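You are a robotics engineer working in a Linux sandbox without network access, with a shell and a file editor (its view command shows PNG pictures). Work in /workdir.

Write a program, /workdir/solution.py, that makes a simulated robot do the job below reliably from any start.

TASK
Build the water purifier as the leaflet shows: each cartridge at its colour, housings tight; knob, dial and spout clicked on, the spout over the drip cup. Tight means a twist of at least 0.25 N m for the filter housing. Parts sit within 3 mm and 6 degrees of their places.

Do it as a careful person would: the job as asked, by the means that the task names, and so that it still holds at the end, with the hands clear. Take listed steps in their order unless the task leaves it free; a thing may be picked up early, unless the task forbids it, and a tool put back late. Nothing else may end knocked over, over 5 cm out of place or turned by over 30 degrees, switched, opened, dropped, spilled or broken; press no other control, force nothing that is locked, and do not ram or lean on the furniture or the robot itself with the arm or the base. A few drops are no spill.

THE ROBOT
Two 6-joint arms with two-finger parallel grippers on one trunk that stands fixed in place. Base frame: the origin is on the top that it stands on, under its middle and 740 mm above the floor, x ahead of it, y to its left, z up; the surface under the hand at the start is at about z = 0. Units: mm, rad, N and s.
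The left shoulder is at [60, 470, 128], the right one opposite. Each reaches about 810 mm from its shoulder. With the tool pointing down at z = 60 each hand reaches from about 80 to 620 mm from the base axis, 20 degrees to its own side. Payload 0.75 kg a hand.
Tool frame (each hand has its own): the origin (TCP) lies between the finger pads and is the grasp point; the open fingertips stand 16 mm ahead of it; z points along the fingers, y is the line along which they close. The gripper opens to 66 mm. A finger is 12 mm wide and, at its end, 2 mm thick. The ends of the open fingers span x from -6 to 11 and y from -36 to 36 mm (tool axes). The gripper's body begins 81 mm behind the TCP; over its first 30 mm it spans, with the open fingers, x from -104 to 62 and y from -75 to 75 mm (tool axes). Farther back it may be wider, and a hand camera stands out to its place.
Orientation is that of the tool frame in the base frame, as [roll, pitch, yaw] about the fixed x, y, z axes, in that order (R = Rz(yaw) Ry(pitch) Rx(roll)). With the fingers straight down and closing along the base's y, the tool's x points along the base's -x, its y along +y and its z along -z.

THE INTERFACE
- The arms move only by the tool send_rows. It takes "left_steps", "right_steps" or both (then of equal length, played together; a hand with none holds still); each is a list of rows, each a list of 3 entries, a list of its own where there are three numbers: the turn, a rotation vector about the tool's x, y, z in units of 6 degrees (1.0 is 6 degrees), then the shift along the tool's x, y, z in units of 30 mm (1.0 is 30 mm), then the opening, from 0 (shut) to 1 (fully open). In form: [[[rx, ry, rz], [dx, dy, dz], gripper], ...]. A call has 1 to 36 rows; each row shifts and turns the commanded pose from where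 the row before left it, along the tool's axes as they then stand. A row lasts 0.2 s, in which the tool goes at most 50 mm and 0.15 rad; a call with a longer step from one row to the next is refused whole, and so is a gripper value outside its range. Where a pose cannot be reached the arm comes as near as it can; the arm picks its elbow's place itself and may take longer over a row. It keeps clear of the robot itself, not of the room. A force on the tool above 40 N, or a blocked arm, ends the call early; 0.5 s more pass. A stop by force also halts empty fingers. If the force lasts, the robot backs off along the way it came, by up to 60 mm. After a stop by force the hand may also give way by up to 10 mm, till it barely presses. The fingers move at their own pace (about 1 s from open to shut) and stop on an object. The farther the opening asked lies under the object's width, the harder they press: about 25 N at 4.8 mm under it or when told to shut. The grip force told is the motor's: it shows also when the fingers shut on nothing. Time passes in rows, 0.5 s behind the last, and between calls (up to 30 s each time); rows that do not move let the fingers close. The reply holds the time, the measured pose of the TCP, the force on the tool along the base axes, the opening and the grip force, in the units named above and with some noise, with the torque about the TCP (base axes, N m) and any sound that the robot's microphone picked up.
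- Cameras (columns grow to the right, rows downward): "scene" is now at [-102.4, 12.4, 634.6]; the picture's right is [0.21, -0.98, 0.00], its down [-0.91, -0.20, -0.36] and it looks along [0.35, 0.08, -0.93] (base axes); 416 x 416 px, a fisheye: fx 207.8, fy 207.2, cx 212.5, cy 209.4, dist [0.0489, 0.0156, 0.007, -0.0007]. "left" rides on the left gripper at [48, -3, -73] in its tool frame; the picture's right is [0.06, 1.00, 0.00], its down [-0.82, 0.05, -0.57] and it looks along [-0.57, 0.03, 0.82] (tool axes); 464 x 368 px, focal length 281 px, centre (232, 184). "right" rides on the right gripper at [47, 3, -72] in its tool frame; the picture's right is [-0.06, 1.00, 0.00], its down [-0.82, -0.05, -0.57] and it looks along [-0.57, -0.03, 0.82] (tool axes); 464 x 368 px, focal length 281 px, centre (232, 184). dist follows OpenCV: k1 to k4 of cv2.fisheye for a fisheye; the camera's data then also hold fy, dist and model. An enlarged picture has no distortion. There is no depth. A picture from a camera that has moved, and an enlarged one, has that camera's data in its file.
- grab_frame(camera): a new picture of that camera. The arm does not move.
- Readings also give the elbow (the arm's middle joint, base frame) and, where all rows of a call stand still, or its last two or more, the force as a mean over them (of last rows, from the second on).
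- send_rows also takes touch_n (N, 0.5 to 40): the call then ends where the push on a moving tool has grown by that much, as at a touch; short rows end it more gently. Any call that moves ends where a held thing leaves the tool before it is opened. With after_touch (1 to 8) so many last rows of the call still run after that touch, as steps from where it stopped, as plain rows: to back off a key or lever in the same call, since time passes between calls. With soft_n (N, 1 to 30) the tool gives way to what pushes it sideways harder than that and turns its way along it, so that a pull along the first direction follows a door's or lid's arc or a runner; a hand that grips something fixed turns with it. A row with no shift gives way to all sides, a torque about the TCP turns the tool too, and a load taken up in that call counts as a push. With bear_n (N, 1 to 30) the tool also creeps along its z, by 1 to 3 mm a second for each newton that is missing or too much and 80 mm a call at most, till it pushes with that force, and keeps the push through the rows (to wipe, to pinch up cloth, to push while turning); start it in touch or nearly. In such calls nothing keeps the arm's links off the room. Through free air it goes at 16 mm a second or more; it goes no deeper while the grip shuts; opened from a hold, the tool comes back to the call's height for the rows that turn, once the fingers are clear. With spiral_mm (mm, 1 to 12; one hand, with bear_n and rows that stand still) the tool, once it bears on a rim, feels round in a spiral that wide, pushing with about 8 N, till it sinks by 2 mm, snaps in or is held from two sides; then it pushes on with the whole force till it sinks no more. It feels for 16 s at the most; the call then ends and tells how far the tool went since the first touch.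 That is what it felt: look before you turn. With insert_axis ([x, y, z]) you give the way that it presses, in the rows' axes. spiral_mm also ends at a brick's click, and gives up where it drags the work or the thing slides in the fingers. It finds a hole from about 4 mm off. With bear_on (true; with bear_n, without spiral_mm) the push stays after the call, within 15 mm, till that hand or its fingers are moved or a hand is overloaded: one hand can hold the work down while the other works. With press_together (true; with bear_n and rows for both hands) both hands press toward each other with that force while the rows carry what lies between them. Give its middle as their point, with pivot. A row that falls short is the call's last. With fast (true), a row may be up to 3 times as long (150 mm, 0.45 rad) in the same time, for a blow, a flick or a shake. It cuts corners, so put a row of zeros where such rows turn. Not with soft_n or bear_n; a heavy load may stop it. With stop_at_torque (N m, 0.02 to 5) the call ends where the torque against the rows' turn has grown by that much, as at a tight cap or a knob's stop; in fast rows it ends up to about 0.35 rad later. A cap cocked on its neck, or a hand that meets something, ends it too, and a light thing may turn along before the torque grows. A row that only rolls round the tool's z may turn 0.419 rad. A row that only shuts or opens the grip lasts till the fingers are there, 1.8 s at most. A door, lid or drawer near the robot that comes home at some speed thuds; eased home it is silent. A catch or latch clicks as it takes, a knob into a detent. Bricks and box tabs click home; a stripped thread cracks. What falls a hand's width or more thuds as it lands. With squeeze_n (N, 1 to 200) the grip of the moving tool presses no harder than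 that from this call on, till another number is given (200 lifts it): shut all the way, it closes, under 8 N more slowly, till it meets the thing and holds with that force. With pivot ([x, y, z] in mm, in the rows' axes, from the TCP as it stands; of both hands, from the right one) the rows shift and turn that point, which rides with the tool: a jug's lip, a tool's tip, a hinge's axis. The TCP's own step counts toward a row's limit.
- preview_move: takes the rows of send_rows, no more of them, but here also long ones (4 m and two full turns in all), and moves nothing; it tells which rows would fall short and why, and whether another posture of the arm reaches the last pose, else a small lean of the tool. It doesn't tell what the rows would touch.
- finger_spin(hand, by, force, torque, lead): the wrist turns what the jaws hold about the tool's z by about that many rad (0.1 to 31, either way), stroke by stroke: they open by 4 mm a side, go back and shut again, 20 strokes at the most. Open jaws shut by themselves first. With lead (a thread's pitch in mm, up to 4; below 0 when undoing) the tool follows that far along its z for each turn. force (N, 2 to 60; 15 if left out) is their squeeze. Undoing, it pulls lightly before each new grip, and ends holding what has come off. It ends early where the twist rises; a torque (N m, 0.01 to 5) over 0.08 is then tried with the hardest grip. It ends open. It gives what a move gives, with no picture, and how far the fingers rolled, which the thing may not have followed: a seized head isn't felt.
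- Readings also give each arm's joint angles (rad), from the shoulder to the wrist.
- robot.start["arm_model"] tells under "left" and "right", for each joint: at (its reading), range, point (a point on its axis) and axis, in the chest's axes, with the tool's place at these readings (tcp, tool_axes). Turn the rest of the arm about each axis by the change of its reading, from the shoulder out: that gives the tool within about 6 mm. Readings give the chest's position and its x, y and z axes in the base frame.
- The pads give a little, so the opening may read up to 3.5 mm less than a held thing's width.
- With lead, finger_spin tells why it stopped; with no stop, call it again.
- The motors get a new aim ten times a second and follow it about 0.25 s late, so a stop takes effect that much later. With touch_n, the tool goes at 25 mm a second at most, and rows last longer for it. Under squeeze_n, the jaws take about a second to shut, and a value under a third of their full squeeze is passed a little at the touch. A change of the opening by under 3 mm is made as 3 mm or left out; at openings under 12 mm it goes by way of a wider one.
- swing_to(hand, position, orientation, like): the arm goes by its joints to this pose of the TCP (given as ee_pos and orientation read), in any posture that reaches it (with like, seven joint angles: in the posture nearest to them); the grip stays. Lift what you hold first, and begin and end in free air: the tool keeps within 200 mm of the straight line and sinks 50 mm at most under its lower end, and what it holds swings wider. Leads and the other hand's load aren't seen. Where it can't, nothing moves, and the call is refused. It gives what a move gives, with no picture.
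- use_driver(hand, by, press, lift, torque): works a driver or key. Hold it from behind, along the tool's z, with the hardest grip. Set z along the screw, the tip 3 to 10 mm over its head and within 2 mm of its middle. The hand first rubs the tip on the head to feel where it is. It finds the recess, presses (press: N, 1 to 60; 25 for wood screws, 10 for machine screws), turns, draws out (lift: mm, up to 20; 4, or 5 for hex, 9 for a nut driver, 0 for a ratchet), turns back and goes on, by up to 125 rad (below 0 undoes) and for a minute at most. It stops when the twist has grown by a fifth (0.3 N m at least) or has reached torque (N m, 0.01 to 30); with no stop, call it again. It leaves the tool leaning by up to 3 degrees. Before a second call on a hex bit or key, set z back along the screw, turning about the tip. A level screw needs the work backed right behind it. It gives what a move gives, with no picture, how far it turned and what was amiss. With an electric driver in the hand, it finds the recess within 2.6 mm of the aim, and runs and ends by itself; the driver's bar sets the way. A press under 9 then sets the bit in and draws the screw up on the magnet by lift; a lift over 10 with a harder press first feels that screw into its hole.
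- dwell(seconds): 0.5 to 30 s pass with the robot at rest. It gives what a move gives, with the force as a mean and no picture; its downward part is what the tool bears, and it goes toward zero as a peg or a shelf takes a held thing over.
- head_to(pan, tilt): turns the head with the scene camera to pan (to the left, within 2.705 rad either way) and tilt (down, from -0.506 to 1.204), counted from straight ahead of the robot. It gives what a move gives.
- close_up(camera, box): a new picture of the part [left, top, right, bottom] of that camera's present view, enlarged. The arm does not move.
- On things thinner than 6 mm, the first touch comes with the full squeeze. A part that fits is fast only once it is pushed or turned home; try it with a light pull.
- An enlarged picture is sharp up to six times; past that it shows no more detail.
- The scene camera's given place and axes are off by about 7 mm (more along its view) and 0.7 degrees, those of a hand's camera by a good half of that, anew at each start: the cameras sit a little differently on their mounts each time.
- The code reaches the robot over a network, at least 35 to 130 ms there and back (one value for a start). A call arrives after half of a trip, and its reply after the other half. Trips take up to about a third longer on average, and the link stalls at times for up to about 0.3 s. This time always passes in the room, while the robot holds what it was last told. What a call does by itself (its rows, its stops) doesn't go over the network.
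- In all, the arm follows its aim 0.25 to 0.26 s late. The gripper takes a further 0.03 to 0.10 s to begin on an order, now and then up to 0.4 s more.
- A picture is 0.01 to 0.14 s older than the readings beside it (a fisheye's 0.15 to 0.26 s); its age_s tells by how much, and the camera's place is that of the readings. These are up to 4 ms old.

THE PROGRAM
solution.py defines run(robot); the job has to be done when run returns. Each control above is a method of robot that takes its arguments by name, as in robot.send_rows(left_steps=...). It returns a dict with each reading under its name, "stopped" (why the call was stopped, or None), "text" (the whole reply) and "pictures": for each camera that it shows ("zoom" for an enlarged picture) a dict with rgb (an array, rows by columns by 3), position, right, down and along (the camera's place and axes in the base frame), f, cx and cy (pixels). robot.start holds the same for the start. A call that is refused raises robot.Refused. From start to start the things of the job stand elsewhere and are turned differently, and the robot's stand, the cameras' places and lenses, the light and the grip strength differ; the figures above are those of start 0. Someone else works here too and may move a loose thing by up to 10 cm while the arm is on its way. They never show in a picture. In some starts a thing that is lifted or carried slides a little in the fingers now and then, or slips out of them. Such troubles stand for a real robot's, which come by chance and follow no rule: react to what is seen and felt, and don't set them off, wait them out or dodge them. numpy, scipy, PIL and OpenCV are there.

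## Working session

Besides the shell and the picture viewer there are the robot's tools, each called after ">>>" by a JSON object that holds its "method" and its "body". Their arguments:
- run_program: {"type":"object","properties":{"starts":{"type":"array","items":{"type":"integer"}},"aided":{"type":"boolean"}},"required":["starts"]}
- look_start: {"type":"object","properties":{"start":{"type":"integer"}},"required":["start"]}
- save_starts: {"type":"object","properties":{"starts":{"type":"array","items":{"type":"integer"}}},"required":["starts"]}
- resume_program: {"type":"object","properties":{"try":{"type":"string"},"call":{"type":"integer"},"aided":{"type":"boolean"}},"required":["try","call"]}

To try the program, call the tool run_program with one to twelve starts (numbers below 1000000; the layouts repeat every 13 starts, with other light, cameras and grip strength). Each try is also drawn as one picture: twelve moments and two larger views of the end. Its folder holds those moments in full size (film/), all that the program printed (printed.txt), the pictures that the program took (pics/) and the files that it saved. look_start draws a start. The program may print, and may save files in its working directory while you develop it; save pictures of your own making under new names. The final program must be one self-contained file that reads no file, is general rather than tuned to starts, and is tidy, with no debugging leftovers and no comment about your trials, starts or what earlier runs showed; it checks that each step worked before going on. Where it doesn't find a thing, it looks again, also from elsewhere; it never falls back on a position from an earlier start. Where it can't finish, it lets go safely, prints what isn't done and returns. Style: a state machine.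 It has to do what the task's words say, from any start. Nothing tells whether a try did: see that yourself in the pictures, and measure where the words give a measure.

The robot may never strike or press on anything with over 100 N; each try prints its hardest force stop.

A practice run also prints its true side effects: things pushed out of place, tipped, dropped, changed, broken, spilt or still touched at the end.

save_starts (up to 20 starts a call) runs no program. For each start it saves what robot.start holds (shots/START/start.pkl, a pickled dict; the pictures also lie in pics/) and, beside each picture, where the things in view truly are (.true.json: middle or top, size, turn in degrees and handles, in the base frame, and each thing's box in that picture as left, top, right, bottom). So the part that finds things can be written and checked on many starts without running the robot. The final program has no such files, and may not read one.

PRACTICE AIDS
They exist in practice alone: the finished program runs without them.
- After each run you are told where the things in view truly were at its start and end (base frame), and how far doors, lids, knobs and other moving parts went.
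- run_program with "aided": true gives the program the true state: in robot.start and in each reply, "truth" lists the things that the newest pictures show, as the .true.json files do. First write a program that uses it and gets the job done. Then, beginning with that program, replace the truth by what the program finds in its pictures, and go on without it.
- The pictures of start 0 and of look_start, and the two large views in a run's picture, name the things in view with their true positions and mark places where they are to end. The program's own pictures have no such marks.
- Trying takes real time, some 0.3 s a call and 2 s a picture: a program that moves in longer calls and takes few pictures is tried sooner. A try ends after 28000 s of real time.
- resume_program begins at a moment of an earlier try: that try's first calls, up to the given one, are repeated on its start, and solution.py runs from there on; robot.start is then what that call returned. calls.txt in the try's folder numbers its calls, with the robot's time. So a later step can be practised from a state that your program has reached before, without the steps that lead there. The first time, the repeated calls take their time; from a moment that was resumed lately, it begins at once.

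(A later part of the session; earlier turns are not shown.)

```bash
cd /workdir/dev; cat src/10_geometry.py src/20_shapes.py
```

```text
"""Builds the three-stage water purifier of the leaflet.

The program finds the parts with the head camera, calibrates both arms on the
purifier's base, and then runs a state machine over the leaflet's steps. Each
part is looked at again by the hand before it is taken, measured in the
fingers, brought over its place, felt home and checked.

Units are mm, rad and N. A pose is a 4 x 4 matrix in the robot's base frame.
"""
from dataclasses import dataclass, field
from functools import cache

import cv2
import numpy as np
from scipy.optimize import least_squares
from scipy.spatial.transform import Rotation

# ---------------------------------------------------------------- geometry

X_AXIS, Y_AXIS, UP = np.eye(3)
DEG = np.pi / 180


def unit(v):
    return v / np.maximum(np.linalg.norm(v, axis=-1, keepdims=True), 1e-9)


def wrap(angle):
    return (angle + np.pi) % (2 * np.pi) - np.pi


def angle_between(a, b):
    return np.arccos(np.clip(np.sum(unit(a) * unit(b), axis=-1), -1, 1))


def turn(axis, angle):
    """Rotation matrices about coordinate axis 0, 1 or 2."""
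    angle = np.asarray(angle, float)
    i, j = (axis + 1) % 3, (axis + 2) % 3
    m = np.zeros(angle.shape + (3, 3))
    m[..., axis, axis] = 1
    m[..., i, i] = m[..., j, j] = np.cos(angle)
    m[..., j, i] = np.sin(angle)
    m[..., i, j] = -m[..., j, i]
    return m


def rotation(vector):
    return Rotation.from_rotvec(vector).as_matrix()


def rotation_vector(matrix):
    return Rotation.from_matrix(matrix).as_rotvec()


def swing(a, b):
    """The smallest rotation that takes direction a to direction b."""
    return rotation(unit(np.cross(a, b)) * angle_between(a, b))


def pose_of(axes=np.eye(3), place=(0, 0, 0)):
    axes, place = np.asarray(axes, float), np.asarray(place, float)
    pose = np.zeros(np.broadcast_shapes(axes.shape[:-2], place.shape[:-1]) + (4, 4))
    pose[..., :3, :3], pose[..., :3, 3], pose[..., 3, 3] = axes, place, 1
    return pose


def inverse(pose):
    axes = np.swapaxes(pose[..., :3, :3], -1, -2)
    return pose_of(axes, -(axes @ pose[..., :3, 3:])[..., 0])


def carry(pose, points):
    """Points of a pose's own frame in the outer frame."""
    return np.asarray(points, float) @ pose[:3, :3].T + pose[:3, 3]


def shifted(pose, by):
    return pose_of(pose[..., :3, :3], pose[..., :3, 3] + by)


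def nudged(pose, step):
    """The pose turned about its own origin by step[:3] and shifted by step[3:], in outer axes."""
    step = np.asarray(step, float)
    return pose_of(rotation(step[..., :3]) @ pose[:3, :3], pose[:3, 3] + step[..., 3:])


def step_between(a, b):
    """The step that nudges pose a onto pose b."""
    return np.r_[rotation_vector(b[:3, :3] @ a[:3, :3].T), b[:3, 3] - a[:3, 3]]


def heading(pose):
    return np.arctan2(pose[1, 0], pose[0, 0])


def grid(*axes):
    return np.stack(np.meshgrid(*axes, indexing="ij"), -1).reshape(-1, len(axes))


def span(half, step):
    count = int(half / step)
    return np.arange(-count, count + 1) * step


@dataclass
class Solid:
    """A cylinder (radius, half height) or a box (three half sizes) about a pose."""
    pose: np.ndarray
    half: tuple

    def placed(self, pose):
        return Solid(pose @ self.pose, self.half)

    def distance(self, points):
        p = np.abs((points - self.pose[:3, 3]) @ self.pose[:3, :3])
        if len(self.half) == 2:
            p = np.stack([np.hypot(p[..., 0], p[..., 1]), p[..., 2]], -1)
        d = p - self.half
        return np.linalg.norm(np.maximum(d, 0), axis=-1) + np.minimum(d.max(-1), 0)

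    def hides(self, points, eye, margin):
        """Whether the lines of sight from the eye to the points pass through the solid."""
        back = inverse(self.pose)
        p = carry(back, points)
        d = carry(back, eye) - p
        d[np.abs(d) < 1e-9] = 1e-9
        half = np.add(self.half, margin)
        flat = slice(2, 3) if len(half) == 2 else slice(0, 3)
        limit = half[-1:] if len(half) == 2 else half
        a, b = (-limit - p[:, flat]) / d[:, flat], (limit - p[:, flat]) / d[:, flat]
        enter, leave = np.minimum(a, b).max(1), np.maximum(a, b).min(1)
        if len(half) == 2:
            dd = (d[:, :2] ** 2).sum(1)
            middle = -(p[:, :2] * d[:, :2]).sum(1) / dd
            chord = middle ** 2 - ((p[:, :2] ** 2).sum(1) - half[0] ** 2) / dd
            root = np.sqrt(np.maximum(chord, 0))
            enter, leave = np.maximum(enter, middle - root), np.minimum(leave, middle + root)
        return np.maximum(enter, 0) < np.minimum(leave, 1)


def cylinder(radius, low, high, at=(0, 0)):
    return Solid(pose_of(place=(*at, (low + high) / 2)), (radius, (high - low) / 2))


def box(low, high):
    return Solid(pose_of(place=np.add(low, high) / 2), tuple(np.subtract(high, low) / 2))


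def rod(start, end, radius):
    along = np.subtract(end, start)
    return Solid(pose_of(swing(UP, along), np.add(start, end) / 2), (radius, np.linalg.norm(along) / 2))


# ------------------------------------------------------------------ shapes
# A shape tells the edges that an eye sees of it, as rows of
# (x, y, z, direction along the edge, direction out of the edge's dark side, weight, kind).

ANY_EDGE, DARK_INSIDE, DARK_LINE = 0, 1, 2


def edge_rows(points, along, out=0.0, weight=1.0, kind=ANY_EDGE):
    rows = np.zeros((len(points), 11))
    rows[:, :3], rows[:, 3:6], rows[:, 6:9], rows[:, 9], rows[:, 10] = points, along, out, weight, kind
    return rows


def line_edge(start, end, pitch, **looks):
    along = np.subtract(end, start)
    count = max(2, int(np.linalg.norm(along) / pitch))
    share = (np.arange(count)[:, None] + 0.5) / count
    return edge_rows(np.add(start, share * along), unit(along), **looks)


def sides(half):
    """Of a rectangle's sides: the outward and the lengthwise direction, the distance and the half length."""
    return [(sign * out, along, reach, length) for sign in (-1, 1)
            for out, along, reach, length in ((X_AXIS, Y_AXIS, *half), (Y_AXIS, X_AXIS, *half[::-1]))]


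class Lathe:
    """A turned shape. Its profile (radius, height, how plainly that corner shows) runs
    outward along the bottom, up the outside and inward over the top."""
    round = True

    def __init__(self, profile, kind=ANY_EDGE, pitch=2.5):
        self.profile = np.array(profile, float)
        self.kind, self.pitch = kind, pitch
        corners = self.profile[:, :2]
        self.radius, self.height = corners.max(0)
        run = np.roll(corners, -1, 0) - corners
        self.normals = unit(np.stack([run[:, 1], -run[:, 0]], 1))
        self.solids = [cylinder(self.radius, 0, self.height)]
        section = np.zeros((int(self.height * 8) + 16, int(self.radius * 8) + 16), np.uint8)
        cv2.fillPoly(section, [np.round(corners * 8 + (0, 8)).astype(np.int32)], 1)
        self.section = cv2.erode(section, np.ones((5, 5), np.uint8))

    def hidden(self, points, eye):
        steps = np.geomspace(0.7, 2 * self.radius + self.height, 28)[:, None, None]
        p = points + steps * unit(eye - points)
        row = np.clip(p[..., 2] * 8 + 8.5, 0, self.section.shape[0] - 1).astype(int)
        column = np.clip(np.hypot(p[..., 0], p[..., 1]) * 8 + 0.5, 0, self.section.shape[1] - 1).astype(int)
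        return self.section[row, column].any(0)

    def edges(self, eye):
        rows = []
        away, bearing = np.hypot(eye[0], eye[1]), np.arctan2(eye[1], eye[0])
        for i, (r, z, plain) in enumerate(self.profile):
            before, after = self.normals[i - 1], self.normals[i]
            if r > 0 and plain >= 0:
                a = np.linspace(0, 2 * np.pi, max(12, int(2 * np.pi * r / self.pitch)), endpoint=False)
                out = np.stack([np.cos(a), np.sin(a), 0 * a], 1)
                sight = np.stack([out @ eye - r, np.full(len(a), eye[2] - z)], 1)
                faces = (sight @ before > 0).astype(int) + (sight @ after > 0)
                convex = before[0] * after[1] - before[1] * after[0] > 0
                outline = (faces == 1) & convex
                weight = np.where(outline, 1.0, plain * (faces == 2))
                outer = outline & (r >= self.radius - 2)
                circle = edge_rows(r * out + z * UP, np.cross(UP, out), out, weight, self.kind * outer)
                rows.append(circle[weight > 0])
            r2, z2 = self.profile[(i + 1) % len(self.profile), :2]
            if after[0] > 0.9 and z2 - z > self.pitch:
                reach = (r - after[1] * (eye[2] - z) / after[0]) / max(away, 1e-6)
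                for side in (-1, 1) if abs(reach) < 1 else ():
                    a = bearing + side * np.arccos(reach)
                    out = np.array([np.cos(a), np.sin(a), 0])
                    rows.append(line_edge(r * out + z * UP, r2 * out + z2 * UP, self.pitch, out=out,
                                          kind=self.kind * (r >= self.radius - 2)))
        rows = np.concatenate(rows)
        return rows[~self.hidden(rows[:, :3], eye)]


DECK = 26.0
HEAD = Lathe([(0, 0, 0), (22.6, 0, 0), (23.5, 14.7, 0), (7.3, 14.7, 0), (7.3, 27.8, 0.2), (5.3, 30, 0.3), (0, 30, 0)],
             DARK_INSIDE)
POST = Lathe([(0, 0, 0), (9, 0, 0), (9, 2, 0), (4, 2, 0), (4, 11.8, 0.2), (0, 11.8, 0)], DARK_INSIDE, 1.5)
STUB = Lathe([(0, 0, 0), (8.7, 0, 0), (8.7, 10.3, 0.2), (6, 10.3, 0), (6, 25, 0.2), (0, 25, 0)], DARK_INSIDE, 1.5)
SEAT = Lathe([(27.7, 0, -1), (30, 0, -1), (30, 5, 0.3), (28, 5, 0.3)], pitch=5)


class PurifierBase:
    """The base: x runs along it toward the spout, y toward the heads, and z = 0 is the table."""
    round = False
    half = (162.0, 75.0)
    heads = [np.array([x, 35.0, DECK]) for x in (-115.0, -31.0, 53.0)]
    labels = [np.array([x, -8.0, DECK]) for x in (-115.0, -31.0, 53.0)]
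    dial_post = np.array([-115.0, -43.0, DECK])
    knob_post = np.array([49.0, -43.0, DECK])
    stub = np.array([127.0, 35.0, DECK])
    seat = np.array([122.0, -34.0, DECK])

    def __init__(self):
        self.features = [(HEAD, at) for at in self.heads] + [
            (POST, self.dial_post), (POST, self.knob_post), (STUB, self.stub), (SEAT, self.seat)]
        self.bosses = [cylinder(23.4, DECK, DECK + 15, at[:2]) for at in self.heads]
        self.bosses += [cylinder(7.3, DECK, DECK + 30, at[:2]) for at in self.heads]
        self.bosses += [cylinder(8, DECK, DECK + 25, self.stub[:2])]
        self.bosses += [cylinder(4.5, DECK, DECK + 12, at[:2]) for at in (self.dial_post, self.knob_post)]
        self.solids = [box((-162, -75, 0), (162, 75, DECK)), cylinder(30, 0, DECK + 5, self.seat[:2])] + self.bosses

    def edges(self, eye):
        rows = []
        for i, middle in enumerate(self.labels):
            half, kind = ((32.3, 7.35), DARK_LINE) if i == 0 else ((32.8, 7.85), DARK_INSIDE)
            for out, along, reach, length in sides(half):
                at = middle + out * reach
                rows.append(line_edge(at - along * (length - 1.5), at + along * (length - 1.5), 2.5,
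                                      out=out, kind=kind))
        for out, along, reach, length in sides((160.7, 74.4)):
            if eye @ out < reach - 5:
                at = out * reach + UP * (DECK - 1.8)
                rows.append(line_edge(at - along * (length - 10), at + along * (length - 10), 7,
                                      out=-out, weight=0.3, kind=DARK_INSIDE))
        rows = np.concatenate(rows)
        for boss in self.bosses:
            rows = rows[~boss.hides(rows[:, :3], eye, 1.0)]
        rows = [rows]
        for shape, at in self.features:
            rows.append(shape.edges(eye - at))
            rows[-1][:, :3] += at
        return np.concatenate(rows)


class Slab:
    """A square-edged block that lies on z = 0."""
    round = False

    def __init__(self, half_length, half_width, height, pitch=2.5):
        self.half, self.height, self.pitch = (half_length, half_width), height, pitch
        self.solids = [box((-half_length, -half_width, 0), (half_length, half_width, height))]

    def edges(self, eye):
        rows = []
        for out, along, reach, length in sides(self.half):
            ends = [out * reach + sign * along * length for sign in (-1, 1)]
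            facing = eye @ out > reach
            rows.append(line_edge(*(ends + UP * self.height), self.pitch, weight=0.5 if facing else 1.0))
            if facing:
                rows.append(line_edge(*ends, self.pitch, weight=0.5))
        return np.concatenate(rows)


class SwanNeck:
    """The spout: a socket about z, and a tube that rises from it, arches along x and points down again."""
    round = False

    def __init__(self, socket, tube, top, reach, bends, mouth):
        self.socket, self.tube, self.reach = socket, tube, reach
        self.height = top + tube
        arc = np.linspace(0, np.pi / 2, 9)
        corner = np.stack([1 - np.cos(arc), 0 * arc, np.sin(arc) - 1], 1)
        line = np.vstack([(0, 0, socket.height), corner * bends[0] + (0, 0, top),
                          corner[::-1] * (-bends[1], 0, bends[1]) + (reach, 0, top), (reach, 0, mouth)])
        run = np.r_[0, np.cumsum(np.linalg.norm(np.diff(line, axis=0), axis=1))]
        self.middle = np.stack([np.interp(np.linspace(0, run[-1], 90), run, c) for c in line.T], 1)
        self.solids = socket.solids + [rod(line[a], line[b], tube + 1) for a, b in
                                       ((0, 1), (1, 5), (5, 9), (9, 10), (10, 14), (14, 18), (18, 19))]

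    def edges(self, eye):
        along = unit(np.gradient(self.middle, axis=0))
        out = np.cross(along, unit(eye - self.middle))
        plain = np.linalg.norm(out, axis=1) > 0.3
        rows = [edge_rows(self.middle + side * self.tube * unit(out), along)[plain] for side in (-1, 1)]
        rows = np.concatenate(rows + [self.socket.edges(eye)])
        sight = unit(eye - rows[:, :3])[:, None]
        gap = self.middle - rows[:, None, :3]
        ahead = (gap * sight).sum(-1)
        behind_tube = (ahead > 2) & ((gap ** 2).sum(-1) - ahead ** 2 < (self.tube - 0.6) ** 2)
        return rows[~behind_tube.any(1)]


class About:
    """A shape whose frame is shifted to another of its points."""
    round = False

    def __init__(self, shape, point):
        self.shape, self.point = shape, point

    def edges(self, eye):
        rows = self.shape.edges(eye + self.point)
        rows[:, :3] -= self.point
        return rows


class Fingers:
    """Both fingers at an opening, in the tool's frame."""
    round = False
    tip_near, tip_far = np.array([8.4, 0.25, 16.0]), np.array([-2.05, 0.2, 16.0])
    outer_near, inner_far = np.array([13.4, 12.5, -10.0]), np.array([-15.2, 3.9, -20.0])

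    def __init__(self, opening):
        self.opening = opening

    def corners(self, points, side):
        return (np.array(points, float) + Y_AXIS * self.opening / 2) * (1, side, 1)

    def edges(self, eye):
        rows = []
        for side in (-1, 1):
            a, b, c, d = self.corners([self.outer_near, self.tip_near, self.tip_far, self.inner_far], side)
            inward = -side * Y_AXIS
            rows += [line_edge(a, b + 0.1 * (a - b), 1.0, out=X_AXIS, kind=DARK_INSIDE),
                     line_edge(b + 0.1 * (c - b), c + 0.1 * (b - c), 0.7, out=inward, kind=DARK_INSIDE),
                     line_edge(c + 0.05 * (d - c), d, 1.3, out=inward, kind=DARK_INSIDE)]
        return np.concatenate(rows)

    def hulls(self):
        root = [(24, 2, -42), (24, 23, -42), (-24, 2, -42), (-24, 23, -42), (26, 3, -52), (26, 24, -52),
                (-26, 3, -52), (-26, 24, -52)]
        tip = [self.tip_near, self.tip_far, self.tip_near + 1.5 * Y_AXIS, self.outer_near, self.inner_far]
        return [self.corners(root + tip, side) for side in (-1, 1)]


RING = Lathe([(24.8, 0, 0), (28.7, 0, 0), (29.5, 0.8, 0), (29.5, 4.2, 0), (28.7, 5, 0), (24.8, 5, 0), (24, 4.2, 0),
              (24, 0.8, 0)], DARK_INSIDE)
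CARTRIDGE = Lathe([(7.6, 0, 0.5), (19.3, 0, 0), (19.9, 1, 0), (19.8, 94.7, 0.7), (7.6, 94.7, 1)])
HOUSING = Lathe([(24.1, 0, 0.7), (29.5, 0, 0.7), (29.5, 14.2, 0.7), (27.2, 14.2, 0.3), (26.8, 110, 0.2), (25, 113, 0),
                 (0, 113, 0), (0, 110, 0), (24.1, 110, -1)])
DIAL = Lathe([(0, 0, 0), (19.7, 0, 0), (19.7, 12.4, 0.3), (18.5, 14, 0.3), (0, 14, 0)], pitch=2)
KNOB = Lathe([(0, 0, 0), (14.6, 0, 0), (14.6, 18.3, 0.3), (13.5, 20, 0.3), (0, 20, 0)], pitch=1.7)
CUP = Lathe([(0, 0, 0), (26, 0, 0), (27, 1, 0), (27, 22, 1), (24.1, 22, 1), (24.1, 17, 0.3), (20.9, 17, 0.5),
             (20.9, 5, 0.3), (0, 5, 0)])
GRILLE = Lathe([(0, 0, 0), (22, 0, 0), (23.5, 1.5, 0), (23.5, 9, 0.7), (0, 9, 0)])
COLLAR = Lathe([(9.5, 0, 0), (18, 0, 0), (18, 8, 0.5), (16, 10, 0.5), (9.5, 10, 1)], pitch=1.7)
SOCKET = Lathe([(0, 0, 0), (11, 0, 0), (11, 29, 0.5), (10.4, 30.2, 0.5), (5, 30.2, -1), (0, 30.2, 0)], pitch=2)
SPOUT = SwanNeck(SOCKET, tube=4.85, top=120.0, reach=68.0, bends=(37.0, 21.0), mouth=74.0)
PEG_BLOCK = Slab(32, 28, 11)
SPOUT_ON_PEG = pose_of(turn(1, 3.5 * DEG), (-13.5, 0, 12))
HOUSING.solids = [cylinder(27.2, 0, 113), cylinder(29.5, 0, 14.2)]
BASE = PurifierBase()


# ------------------------------------------------------------------- parts

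@dataclass(frozen=True, eq=False)
class Kind:
    """A kind of part: how it is held and how it goes on."""
    shape: object
    width: float    # between the fingers
    hold: float     # height over its foot at which the pads meet its axis
    past: float     # how far the fingertips reach beyond that point
    squeeze: float
    rest: float     # height of its foot over the deck when it is home
    entry: float    # how far above that it first meets what it goes on
    push: float     # the force that takes it home
    wall: float = 0.0  # radius at which it is taken by its wall
    drop: float = 0.0  # how far over its rest it is let go


SEAL = Kind(RING, width=5.5, hold=1.5, past=0, squeeze=200, rest=0, entry=16, push=0, wall=27, drop=14)
FILTER = Kind(CARTRIDGE, width=40, hold=80, past=8, squeeze=200, rest=16, entry=14, push=15)
BOWL = Kind(HOUSING, width=54, hold=95, past=8, squeeze=200, rest=5, entry=106, push=5, drop=10)
MONTH_DIAL = Kind(DIAL, width=39.5, hold=3.0, past=0, squeeze=200, rest=3, entry=9, push=25)
FLOW_KNOB = Kind(KNOB, width=29.5, hold=6.0, past=0, squeeze=200, rest=3, entry=9, push=25)
DRIP_CUP = Kind(CUP, width=54, hold=9.0, past=0, squeeze=200, rest=0, entry=5, push=0)
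DRIP_GRILLE = Kind(GRILLE, width=47, hold=4.5, past=0, squeeze=200, rest=17, entry=5, push=0)
SPOUT_COLLAR = Kind(COLLAR, width=36, hold=2.0, past=0, squeeze=200, rest=0, entry=25, push=0)
SWAN_NECK = Kind(SPOUT, width=10, hold=70, past=8, squeeze=200, rest=10.3, entry=15, push=25)


@dataclass(eq=False)
class Part:
    name: str
    kind: Kind
    seat: np.ndarray         # where it belongs, in the frame of the purifier's base
    pose: np.ndarray = None  # where it is, if that is known
    home: bool = False
    tries: int = 0

    @property
    def solids(self):
        return [solid.placed(self.pose) for solid in self.kind.shape.solids]

    @property
    def middle(self):
        return carry(self.pose, UP * self.kind.shape.height / 2)


def leaflet_steps():
    """The parts in the leaflet's order."""
    steps = [(f"sealing ring {i + 1}", SEAL, at) for i, at in enumerate(BASE.heads)]
    steps += [(f"{name} cartridge", FILTER, at) for name, at in zip(("sediment", "carbon", "membrane"), BASE.heads)]
    steps += [(f"filter housing {i + 1}", BOWL, BASE.heads[i]) for i in (1, 0, 2)]
    steps += [("month dial", MONTH_DIAL, BASE.dial_post), ("flow knob", FLOW_KNOB, BASE.knob_post),
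              ("drip cup", DRIP_CUP, BASE.seat), ("drip grille", DRIP_GRILLE, BASE.seat),
              ("spout collar", SPOUT_COLLAR, BASE.stub), ("spout", SWAN_NECK, BASE.stub)]
    return [Part(name, kind, pose_of(turn(2, -np.pi / 2), at + UP * kind.rest)) for name, kind, at in steps]
```

```bash
cd /workdir/dev; cat src/30_vision.py
```

```text
# ------------------------------------------------------------------ vision

def look_up(image, pixels):
    """Bilinear samples of an image at pixel positions of any shape."""
    flat = (pixels.reshape(-1, 2) - 0.5).astype(np.float32)
    padded = np.resize(flat, (-(-len(flat) // 1024), 1024, 2)) if len(flat) else np.zeros((1, 1, 2), np.float32)
    values = cv2.remap(image, padded, None, cv2.INTER_LINEAR, borderMode=cv2.BORDER_CONSTANT)
    return values.reshape((-1,) + image.shape[2:])[:len(flat)].reshape(pixels.shape[:-1] + image.shape[2:])


def blurred(image, sigma):
    return cv2.GaussianBlur(image, (0, 0), sigma)


class View:
    """A pinhole picture, the pose of its camera and a mask of the pixels that show the room."""

    def __init__(self, rgb, f, centre, pose, free=None):
        self.rgb = np.asarray(rgb, np.float32)
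        self.f, self.centre, self.pose = f, np.array(centre, float), pose
        self.free = np.ones(self.rgb.shape[:2], np.float32) if free is None else free
        self.free[:3], self.free[-3:], self.free[:, :3], self.free[:, -3:] = 0, 0, 0, 0
        self.cache = {}

    @property
    def eye(self):
        return self.pose[:3, 3]

    def project(self, points):
        c = (points - self.eye) @ self.pose[:3, :3]
        depth = np.maximum(c[..., 2], 1.0)
        return self.centre + self.f * c[..., :2] / depth[..., None], depth

    def rays(self, pixels):
        flat = (pixels - self.centre) / self.f
        return np.concatenate([flat, np.ones_like(flat[..., :1])], -1) @ self.pose[:3, :3].T

    def shows(self, points):
        return look_up(self.free, self.project(points)[0]) > 0.99

    def cover(self, points, margin):
        """Masks the outline of the points out."""
        pixels = np.clip(self.project(points)[0], -2e4, 2e4)
        hull = cv2.convexHull(pixels.astype(np.int32))
        cv2.fillConvexPoly(self.free, hull, 0)
        cv2.polylines(self.free, [hull], True, 0, 2 * int(margin) + 1)
        self.cache = {}

    def slopes(self, sigma):
        """Per pixel: the colour gradient's energy, its doubled direction (two values),
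        the brightness gradient (two values), the brightness, and the energy of mere grain."""
        if sigma not in self.cache:
            soft = blurred(self.rgb, sigma)
            gx, gy = (cv2.Sobel(soft, -1, 1 - i, i, scale=1 / 8) for i in (0, 1))
            xx, yy, xy = (gx * gx).mean(2), (gy * gy).mean(2), (gx * gy).mean(2)
            grain = 5 * np.percentile((xx + yy)[self.free > 0][::7], 35) + (0.35 / sigma) ** 2
            self.cache[sigma] = (np.dstack([xx + yy, xx - yy, 2 * xy]) * self.free[..., None],
                                 np.dstack([gx.mean(2), gy.mean(2), soft.mean(2)]), grain)
        return self.cache[sigma]

    def directions(self, sigma):
        """Per pixel, whatever the contrast: the edge's doubled and its signed direction."""
        if (sigma, 0) not in self.cache:
            energy, bright, grain = self.slopes(sigma)
            scale = energy[..., :1] + grain
            self.cache[sigma, 0] = np.dstack([energy[..., 1:] / scale,
                                              bright[..., :2] / np.sqrt(scale) * self.free[..., None]])
        return self.cache[sigma, 0]


def in_picture(view, poses, edges):
    """Pixels, depths and unit normals (out of the dark side) of a shape's edges at one or more poses."""
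    relative = inverse(view.pose) @ poses
    axes = np.swapaxes(relative[..., :3, :3], -1, -2).astype(np.float32)
    points = edges[:, :3].astype(np.float32) @ axes + relative[..., None, :3, 3].astype(np.float32)
    depth = np.maximum(points[..., 2:], 1.0)
    flat = points[..., :2] / depth
    along, out = (edges[:, i:i + 3].astype(np.float32) @ axes for i in (3, 6))
    along, out = along[..., :2] - flat * along[..., 2:], out[..., :2] - flat * out[..., 2:]
    normal = unit(np.stack([along[..., 1], -along[..., 0]], -1))
    normal *= np.where((normal * out).sum(-1, keepdims=True) < 0, -1, 1)
    return view.centre + view.f * flat, depth[..., 0], normal


def doubled(normal):
    return np.stack([normal[..., 0] ** 2 - normal[..., 1] ** 2, 2 * normal[..., 0] * normal[..., 1]], -1)


def agreement(view, shape, poses, sigma, count):
    """How well the picture's edges run along the shape's, for many poses at once (at most 1)."""
    poses = poses.copy()
    eyes = np.einsum("nji,nj->ni", poses[:, :3, :3], view.eye - poses[:, :3, 3])
    if shape.round:
        poses[:, :3, :3] = poses[:, :3, :3] @ turn(2, np.arctan2(eyes[:, 1], eyes[:, 0]))
        eyes = np.stack([np.hypot(eyes[:, 0], eyes[:, 1]), 0 * eyes[:, 0], eyes[:, 2]], 1)
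    keys = np.round(unit(eyes) * 5).astype(int) @ (1, 16, 256)
    scores = np.zeros(len(poses))
    for key in np.unique(keys):
        members = np.flatnonzero(keys == key)
        edges = shape.edges(eyes[members].mean(0))
        edges = edges[edges[:, 10] != DARK_LINE]
        shares = np.cumsum(edges[:, 9]) / edges[:, 9].sum()
        edges = edges[np.searchsorted(shares, (np.arange(count) + 0.5) / count)]
        for some in np.array_split(members, 1 + len(members) * count // 200000):
            pixels, _, normal = in_picture(view, poses[some], edges)
            found = look_up(view.directions(sigma), pixels)
            score = (found[..., :2] * doubled(normal)).sum(-1)
            wrong_way = (edges[:, 10] == DARK_INSIDE) & ((found[..., 2:] * normal).sum(-1) < 0)
            scores[some] = np.where(wrong_way, 0, np.maximum(score, -0.2)).mean(1)
    return scores


def best_poses(view, shape, poses, sigma, wanted, apart):
    """The few poses out of many that agree best with the picture, each unlike the better ones."""
    if len(poses) > 3000:
        rough = agreement(view, shape, poses, sigma, 20)
        poses = poses[np.argsort(-rough)[:max(3000, len(poses) // 25)]]
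    if not len(poses):
        return []
    poses = poses[np.argsort(-agreement(view, shape, poses, sigma, 100))]
    marks = poses[:, :3, 3:] + poses[:, :3, :3] @ np.diag([0.0 if shape.round else 60.0, 0.0, 60.0])
    chosen, left = [], np.ones(len(poses), bool)
    while left.any() and len(chosen) < wanted:
        i = np.argmax(left)
        chosen.append(poses[i])
        left &= np.linalg.norm(marks - marks[i], axis=1).max(1) > apart
    return chosen


@dataclass
class Fit:
    """A shape's pose, the share of its visible edges that were found there, the share of its
    edges that is visible, and the information matrix of a step from that pose."""
    pose: np.ndarray
    found: float = 0.0
    visible: float = 0.0
    information: np.ndarray = field(default_factory=lambda: np.zeros((6, 6)))


def edge_candidates(view, edges, pixels, normal, reach):
    """For each edge point: the offsets (px) along its normal of the best few edges, and their strengths."""
    energy, bright, grain = view.slopes(1.0)
    step = 0.5 if reach < 8 else 1.0
    offsets = span(reach + 1, step)
    line = pixels[:, None] + offsets[:, None] * normal[:, None]
    found, shade = look_up(energy, line), look_up(bright, line)
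    aligned = (found[..., 1:] * doubled(normal)[:, None]).sum(-1)
    height = np.sqrt(np.maximum(found[..., 0] + aligned, 0) / 2)
    strength = np.maximum(aligned, 0) / (found[..., 0] + grain)
    rising = (shade[..., :2] * normal[:, None]).sum(-1) > 0
    strength[(edges[:, 10:] == DARK_INSIDE) & ~rising] = 0
    thin = edges[:, 10] == DARK_LINE
    height[thin] = -shade[thin, :, 2]
    k = int(2 / step)
    dip = np.roll(shade[thin, :, 2], k, 1) + np.roll(shade[thin, :, 2], -k, 1) - 2 * shade[thin, :, 2]
    strength[thin] = np.maximum(dip, 0) ** 2 / (dip ** 2 + 16 * grain)
    before, here, after = height[:, :-2], height[:, 1:-1], height[:, 2:]
    places = offsets[1:-1] + step * 0.5 * (after - before) / np.maximum(2 * here - before - after, 1e-6)
    strength = (strength[:, 1:-1] * ((here > before) & (here >= after))) ** 2
    contrast = np.where(thin[:, None], 1.0, here) * (strength > 0)
    strength *= (contrast / np.maximum(contrast.max(1, keepdims=True), 1e-6)) ** 0.3
    best = np.argsort(-strength, 1)[:, :5]
    strength = np.take_along_axis(strength, best, 1)
    return np.take_along_axis(places, best, 1) * (strength > 0), strength


def fit_shape(views, shape, pose, spread, reach, blockers=(), expected=None, axes=np.eye(3)):
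    """Moves a shape till its edges lie on those of the pictures.

    spread: how far it may turn (three angles) and shift (three lengths) from the expected pose,
    about and along the given axes. reach: how far off its edges may be at first, in mm."""
    expected = pose if expected is None else expected
    both = np.kron(np.eye(2), axes)
    prior = both @ np.diag(1 / np.square(spread)) @ both.T
    result = Fit(pose)
    for reach in [reach * 0.55 ** i for i in range(int(np.log(max(reach, 0.6) / 0.6) / 0.6) + 1)] + [0.0]:
        measured, total = [], 0.0
        for view in views:
            edges = shape.edges(carry(inverse(pose), view.eye))
            total += edges[:, 9].sum()
            edges = edges[view.shows(carry(pose, edges[:, :3]))]
            for solid in blockers:
                edges = edges[~solid.hides(carry(pose, edges[:, :3]), view.eye, 1.5)]
            if len(edges) < 6:
                continue
            pixels, depth, normal = in_picture(view, pose, edges)
            scale = view.f / np.median(depth)
            width = np.clip(reach * scale / 2, max(0.8, 0.15 * scale), 25)
            places, strength = edge_candidates(view, edges, pixels, normal, 2.5 * width)
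            measured.append((view, edges, pixels, normal, places, strength, width, np.hypot(1.0, 0.2 * scale)))
        if not measured:
            return Fit(pose)
        for _ in range(4):
            information, pull, found, visible = np.zeros((6, 6)), np.zeros(6), 0.0, 0.0
            for view, edges, pixels, normal, places, strength, width, noise in measured:
                points = carry(pose, edges[:, :3])
                now, depth = view.project(points)
                misses = places - ((now - pixels) * normal).sum(1, keepdims=True)
                belief = strength * np.exp(-0.5 * (misses / width) ** 2)
                sure = belief.sum(1) / (belief.sum(1) + 0.15)
                miss = (belief * misses).sum(1) / (belief.sum(1) + 1e-9)
                lean = -((now - view.centre) * normal).sum(1, keepdims=True)
                slope = np.hstack([normal * view.f, lean]) / depth[:, None] @ view.pose[:3, :3].T
                jacobian = np.hstack([np.cross(points - pose[:3, 3], slope), slope])
                weighted = jacobian.T * (edges[:, 9] * sure / max(noise, width / 2) ** 2)
                information += weighted @ jacobian
                pull += weighted @ miss
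                found += edges[:, 9] @ np.minimum(belief.max(1) / 0.5, 1)
                visible += edges[:, 9].sum()
            pose = nudged(pose, np.linalg.solve(information + prior, pull + prior @ step_between(pose, expected)))
        result = Fit(pose, found / visible, visible / total, information)
    return result
```

```bash
cd /workdir/dev; cat src/40_arm.py
```

```text
# -------------------------------------------------------------------- arms

UPPER_ARM, ELBOW_BEND = np.hypot(300, 59.55), np.arctan2(59.55, 300)
FOREARM, HAND = 300.0, 199.7
FULL_OPENING = 66.0
WAIST_LIMIT = 1.34  # farther inward the shoulder meets the trunk
TOOL_IN_LINK = np.array([[0.0, 0, 1], [0, 1, 0], [-1, 0, 0]])
POINTING_DOWN = np.diag([-1.0, 1, -1])
PINCH = np.array([3.0, 0.0, 16.0])  # the middle between the fingertips, in the tool's frame


class Trouble(Exception):
    """A step did not work; the state machine decides what to try next."""


def tool_axes(bearing, lean):
    """Fingers level with each other, pointing down and leaning toward the bearing."""
    return turn(2, bearing) @ turn(1, -np.asarray(lean, float)) @ POINTING_DOWN


def hand_points(opening):
    """Points on the hand's surface in the tool's frame; the fingers come first."""
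    fingers = []
    for z, back, front, inner, outer in ((16, -2, 8.5, 0, 2), (6, -6, 11, 0.5, 6.5), (-6, -10, 14, 1, 11),
                                         (-20, -15, 18, 2, 16), (-34, -21, 22, 3, 21), (-48, -26, 27, 3, 24),
                                         (-64, -22, 22, 3, 24)):
        fingers += [(x, side * (opening / 2 + y), z) for side in (-1, 1) for x in (back, (back + front) / 2, front)
                    for y in (inner, outer)]
    bar = grid((-21, 1, 23), np.linspace(-75, 75, 9), (-72, -102))
    camera = grid((26, 42, 62), (-9, 9), (-71, -92))
    block = [(x, y, z) for x, z in ((-36, -80), (-62, -103), (-78, -96), (-95, -89), (-113, -118), (-72, -137))
             for y in (-22, 0, 22)]
    wrist = [(33 * np.cos(a), 33 * np.sin(a), z) for z in (-125, -160, -195, -225) for a in np.arange(6) * 60 * DEG]
    return np.concatenate([fingers, bar, camera, block, wrist])


class Arm:
    """One arm with its camera. Joints and poses are the true ones unless named as read or aimed."""

    def __init__(self, rig, side):
        self.rig, self.side = rig, side
        start = rig.reading
        model = start["arm_model"][side]
        self.sign = np.sign(model["axis"][0][2])
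        self.shoulder = self.told_shoulder = np.add(model["point"][1], start["chest position"])
        self.limits = np.delete(model["range"], 2, 0)
        self.limits[0] = np.clip(self.limits[0], -2.0, WAIST_LIMIT)
        self.offsets = np.zeros(6)
        picture = start["pictures"][side]
        self.told_mount = inverse(self.read_pose) @ camera_pose(picture)
        self.mount = self.told_mount
        self.focal = picture["f"]
        self.size = np.array(picture["rgb"].shape[1::-1])
        self.jaw = 1.0
        self.aim = self.read_joints
        self.aim_known = False
        self.bias, self.play = np.zeros((2, 6))

    # kinematics

    def links(self, q):
        """The elbow, the wrist and the tool's pose."""
        q = np.moveaxis(np.asarray(q, float), -1, 0)
        waist = turn(2, self.sign * q[0])
        elbow = self.shoulder + (waist @ turn(1, q[1] + ELBOW_BEND))[..., 2] * UPPER_ARM
        forearm = waist @ turn(1, q[1] + q[2] - np.pi / 2)
        wrist = elbow + forearm[..., 0] * FOREARM
        hand = forearm @ turn(0, self.sign * q[3]) @ turn(1, q[4]) @ turn(0, self.sign * q[5])
        return elbow, wrist, pose_of(hand @ TOOL_IN_LINK, wrist + hand[..., 0] * HAND)

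    def forward(self, q):
        return self.links(q)[2]

    def told(self, q):
        """The tool's pose as the robot reckons it from read joints."""
        return shifted(self.forward(q), self.told_shoulder - self.shoulder)

    def solve(self, pose):
        """Joints for tool poses, and how much room (rad) they leave to every limit; below 0: out of reach."""
        d = pose[..., :3, 3] - pose[..., :3, 2] * HAND - self.shoulder
        reach = np.linalg.norm(d, axis=-1)
        waist = np.arctan2(d[..., 1], d[..., 0])
        raised = np.arccos(np.clip((UPPER_ARM ** 2 + reach ** 2 - FOREARM ** 2) / (2 * UPPER_ARM * reach), -1, 1))
        bent = np.arccos(np.clip((reach ** 2 - UPPER_ARM ** 2 - FOREARM ** 2) / (2 * UPPER_ARM * FOREARM), -1, 1))
        shoulder = np.arctan2(np.hypot(d[..., 0], d[..., 1]), d[..., 2]) - raised - ELBOW_BEND
        elbow = bent + ELBOW_BEND
        forearm = turn(2, waist) @ turn(1, shoulder + elbow - np.pi / 2)
        m = np.swapaxes(forearm, -1, -2) @ pose[..., :3, :3] @ TOOL_IN_LINK.T
        q = np.stack([self.sign * waist, shoulder, elbow, self.sign * np.arctan2(m[..., 1, 0], -m[..., 2, 0]),
                      np.arccos(np.clip(m[..., 0, 0], -1, 1)), self.sign * np.arctan2(m[..., 0, 1], m[..., 0, 2])], -1)
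        read = q - self.offsets
        room = np.minimum(read - self.limits[:, 0], self.limits[:, 1] - read).min(-1) - 0.04
        return q, np.min([room, bent - 0.2, q[..., 4] - 0.3, 2.0 - np.abs(q[..., 3])], 0)

    def joint_step(self, q, pose, target):
        """The small change of joints that moves the tool from the pose to the target."""
        scale = np.array([150, 150, 150, 1, 1, 1])
        here = self.forward(q)
        slopes = np.stack([step_between(here, t) for t in self.forward(q + 1e-5 * np.eye(6))], 1) * 1e5
        slopes *= scale[:, None]
        return np.linalg.solve(slopes.T @ slopes + 100 * np.eye(6), slopes.T @ (step_between(pose, target) * scale))

    # readings

    def reads(self, name):
        return self.rig.reading[f"{self.side}_{name}"]

    @property
    def read_pose(self):
        return pose_of(Rotation.from_euler("xyz", self.reads("orientation")).as_matrix(), self.reads("ee_pos"))

    @property
    def read_joints(self):
        q = np.delete(self.reads("joint angles"), 2)
        return q + self.joint_step(q, self.told(q), self.read_pose)

    @property
    def joints(self):
        return self.read_joints + self.offsets

    @property
    def pose(self):
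        return self.forward(self.joints)

    @property
    def opening(self):
        return self.reads("grip_width")

    # motion

    def lag(self, q, way):
        """How far the aim must lead joints that move in the given ways, against weight and friction."""
        elbow, wrist, _ = self.links(q)
        lever = np.linalg.norm(wrist[..., :2] - self.shoulder[:2], axis=-1)[..., None] / 1000
        sag = np.array([0, 2, -9, 0, -1, 0]) + lever * np.array([0, -42, 0, 0, 0, 0])
        friction = np.array([4, 4, 6, 2, 1.5, 2.5]) + lever * np.array([0, 14, 0, 0, 0, 0])
        return (sag + friction * way) / 1000 + self.bias + self.play * way

    def send(self, rows, **options):
        """Plays rows. Returns why they were stopped, or None."""
        self.rig.take(self.rig.robot.send_rows(**{f"{self.side}_steps": rows}, **options))
        reply = self.rig.reading
        return reply["stopped"] or ("out of reach" if "out of reach" in reply["text"] else None)

    def rest(self):
        """Aims the joints afresh at where they stand, after a call that left the aim unknown."""
        self.aim = self.read_joints
        aim = self.aim + self.lag(self.aim, 0)
        pose = self.told(aim)
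        try:
            self.rig.take(self.rig.robot.swing_to(
                hand=self.side, position=pose[:3, 3].tolist(), like=np.insert(aim, 2, 0).tolist(),
                orientation=Rotation.from_matrix(pose[:3, :3]).as_euler("xyz").tolist()))
            self.aim, self.aim_known = aim, True
        except self.rig.robot.Refused:
            self.aim_known = False

    def press(self, force, seconds=1.6, **options):
        """Bears straight down."""
        rows = [[[0, 0, 0], [0, 0, 0], self.jaw]] * int(seconds / 0.2)
        stopped = self.send(rows, bear_n=force, insert_axis=(-UP @ self.pose[:3, :3]).tolist(), **options)
        self.rest()
        return stopped

    def follow(self, path, learn=True, **options):
        """Plays a path of joints, one row each, and lets the joints rest at its end.
        Returns why it was stopped, or None."""
        last, way, aims = self.read_joints, np.zeros(6), [self.aim]
        for q in np.asarray(path) - self.offsets:
            moves = np.abs(q - last) > 7e-4
            way, last = np.where(moves, np.sign(q - last), way), np.where(moves, q, last)
            aims.append(last + self.lag(last, way))
        aims += [aims[-1]] * 2 + [last + self.lag(last, 0)]
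        rows = []
        poses = self.forward(aims)
        for before, after in zip(poses, poses[1:]):
            step = step_between(np.eye(4), inverse(before) @ after)
            parts = int(max(np.linalg.norm(step[:3]) / 0.145, np.linalg.norm(step[3:]) / 48)) + 1
            for i in range(parts):
                shift = rotation(-step[:3] * i / parts) @ step[3:] / parts
                rows.append([(step[:3] / parts / (6 * DEG)).tolist(), (shift / 30).tolist(), self.jaw])
        for some in np.array_split(np.arange(len(rows)), -(-len(rows) // 36)):
            stopped = self.send([rows[i] for i in some], **options)
            if stopped:
                self.rest()
                return stopped
        self.aim = aims[-1]
        if learn:
            miss = np.clip(last - self.read_joints, -0.008, 0.008) * np.abs(way)
            self.bias += 0.4 * miss
            self.play = np.clip(self.play + 0.2 * miss * way, -0.002, 0.005)
        return None

    def line(self, target, speed):
        """Joints along the straight way to a tool pose, a row's travel apart."""
        start = self.pose
        step = step_between(start, target)
        count = int(max(np.linalg.norm(step[3:]) / (speed * 0.2), np.linalg.norm(step[:3]) / 0.08)) + 1
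        path, room = self.solve(nudged(start, np.arange(1, count + 1)[:, None] / count * step))
        if room.min() < -0.17 or np.abs(np.diff([self.joints, *path], axis=0)).max() > 0.8:
            raise Trouble("a straight move leaves the arm's reach")
        return path

    def glide(self, target, speed=80):
        stopped = self.follow(self.line(target, speed))
        if stopped:
            raise Trouble(f"the {self.side} arm was stopped: {stopped}")

    def settle(self, target, within=0.8, point=PINCH, tries=8):
        """Works against the joints' friction till a point of the tool is where the target has it."""
        for _ in range(tries + 1):
            q = self.joints
            miss = carry(target, point) - carry(self.pose, point)
            askew = np.linalg.norm(step_between(self.pose, target)[:3]) > 0.015
            if np.linalg.norm(miss) < within and not askew or _ == tries:
                return np.linalg.norm(miss)
            step = self.joint_step(q, self.pose, target)
            if not askew:
                slopes = (self.forward(q + 1e-5 * np.eye(6)[:3]) - self.forward(q))[:, :3] @ np.r_[point, 1] * 1e5
                step = np.r_[np.linalg.solve(slopes @ slopes.T + 400 * np.eye(3), slopes @ miss), 0, 0, 0]
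                step[np.abs(step) < 8e-4] = 0
            stopped = self.follow([q + step])
            if stopped:
                raise Trouble(f"the {self.side} arm was stopped: {stopped}")

    def travel(self, corners):
        """Runs through a list of joints, easing in and out."""
        corners = np.array(corners)
        dense = np.concatenate([np.linspace(a, b, 25, endpoint=False) for a, b in zip(corners, corners[1:])]
                               + [corners[-1:]])
        poses = self.forward(dense)
        shift = np.linalg.norm(np.diff(poses[:, :3, 3], axis=0), axis=1) / 42
        spin = Rotation.from_matrix(np.swapaxes(poses[:-1, :3, :3], 1, 2) @ poses[1:, :3, :3]).magnitude() / 0.13
        clock = np.r_[0, np.cumsum(np.max([shift, spin, np.abs(np.diff(dense, axis=0)).max(1) / 0.17], 0))]
        pace = np.ones(int(clock[-1]) + 3)
        pace[[0, -1]], pace[[1, -2]] = 0.3, np.minimum(pace[[1, -2]], 0.7)
        ticks = np.cumsum(pace) / pace.sum() * clock[-1]
        stopped = self.follow(np.stack([np.interp(ticks, clock, joint) for joint in dense.T], 1))
        if stopped:
            raise Trouble(f"the {self.side} arm was stopped: {stopped}")

    def set_jaw(self, opening, squeeze=200):
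        self.jaw = float(np.clip(opening / FULL_OPENING, 0, 1))
        self.send([[[0, 0, 0], [0, 0, 0], self.jaw]], squeeze_n=squeeze)

    # pictures

    def look(self, around=None, zoom=1.0):
        """A picture of the hand camera with the fingers masked; enlarged around a point if asked."""
        if around is None or zoom <= 1:
            picture = self.rig.robot.grab_frame(camera=self.side)["pictures"][self.side]
        else:
            c = carry(inverse(self.pose @ self.mount), around)
            half = self.size / 2 / zoom
            middle = np.clip(self.size / 2 + self.focal * c[:2] / max(c[2], 1), half, self.size - half)
            window = np.round(np.r_[middle - half, middle + half]).astype(int).tolist()
            picture = self.rig.robot.close_up(camera=self.side, box=window)["pictures"]["zoom"]
        read = camera_pose(picture) @ inverse(self.told_mount)
        self.rig.take({f"{self.side}_ee_pos": read[:3, 3],
                       f"{self.side}_orientation": Rotation.from_matrix(read[:3, :3]).as_euler("xyz")})
        pose = self.pose
        view = View(picture["rgb"], picture["f"], (picture["cx"], picture["cy"]), pose @ self.mount)
        for hull in Fingers(self.opening).hulls():
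            view.cover(carry(pose, hull), 3 + view.f / 140)
        return view


def camera_pose(picture):
    axes = np.stack([picture["right"], picture["down"], picture["along"]], 1)
    return pose_of(Rotation.from_matrix(axes).as_matrix(), picture["position"])


class Rig:
    """The robot and its newest readings."""

    def __init__(self, robot):
        self.robot = robot
        self.reading = dict(robot.start)
        self.sounds = []
        self.arms = [Arm(self, side) for side in ("left", "right")]

    def take(self, reply):
        self.reading.update(reply)
        for line in reply.get("text", "").splitlines():
            if line.startswith("heard:"):
                self.sounds += line[6:].replace(",", " ").split()
```

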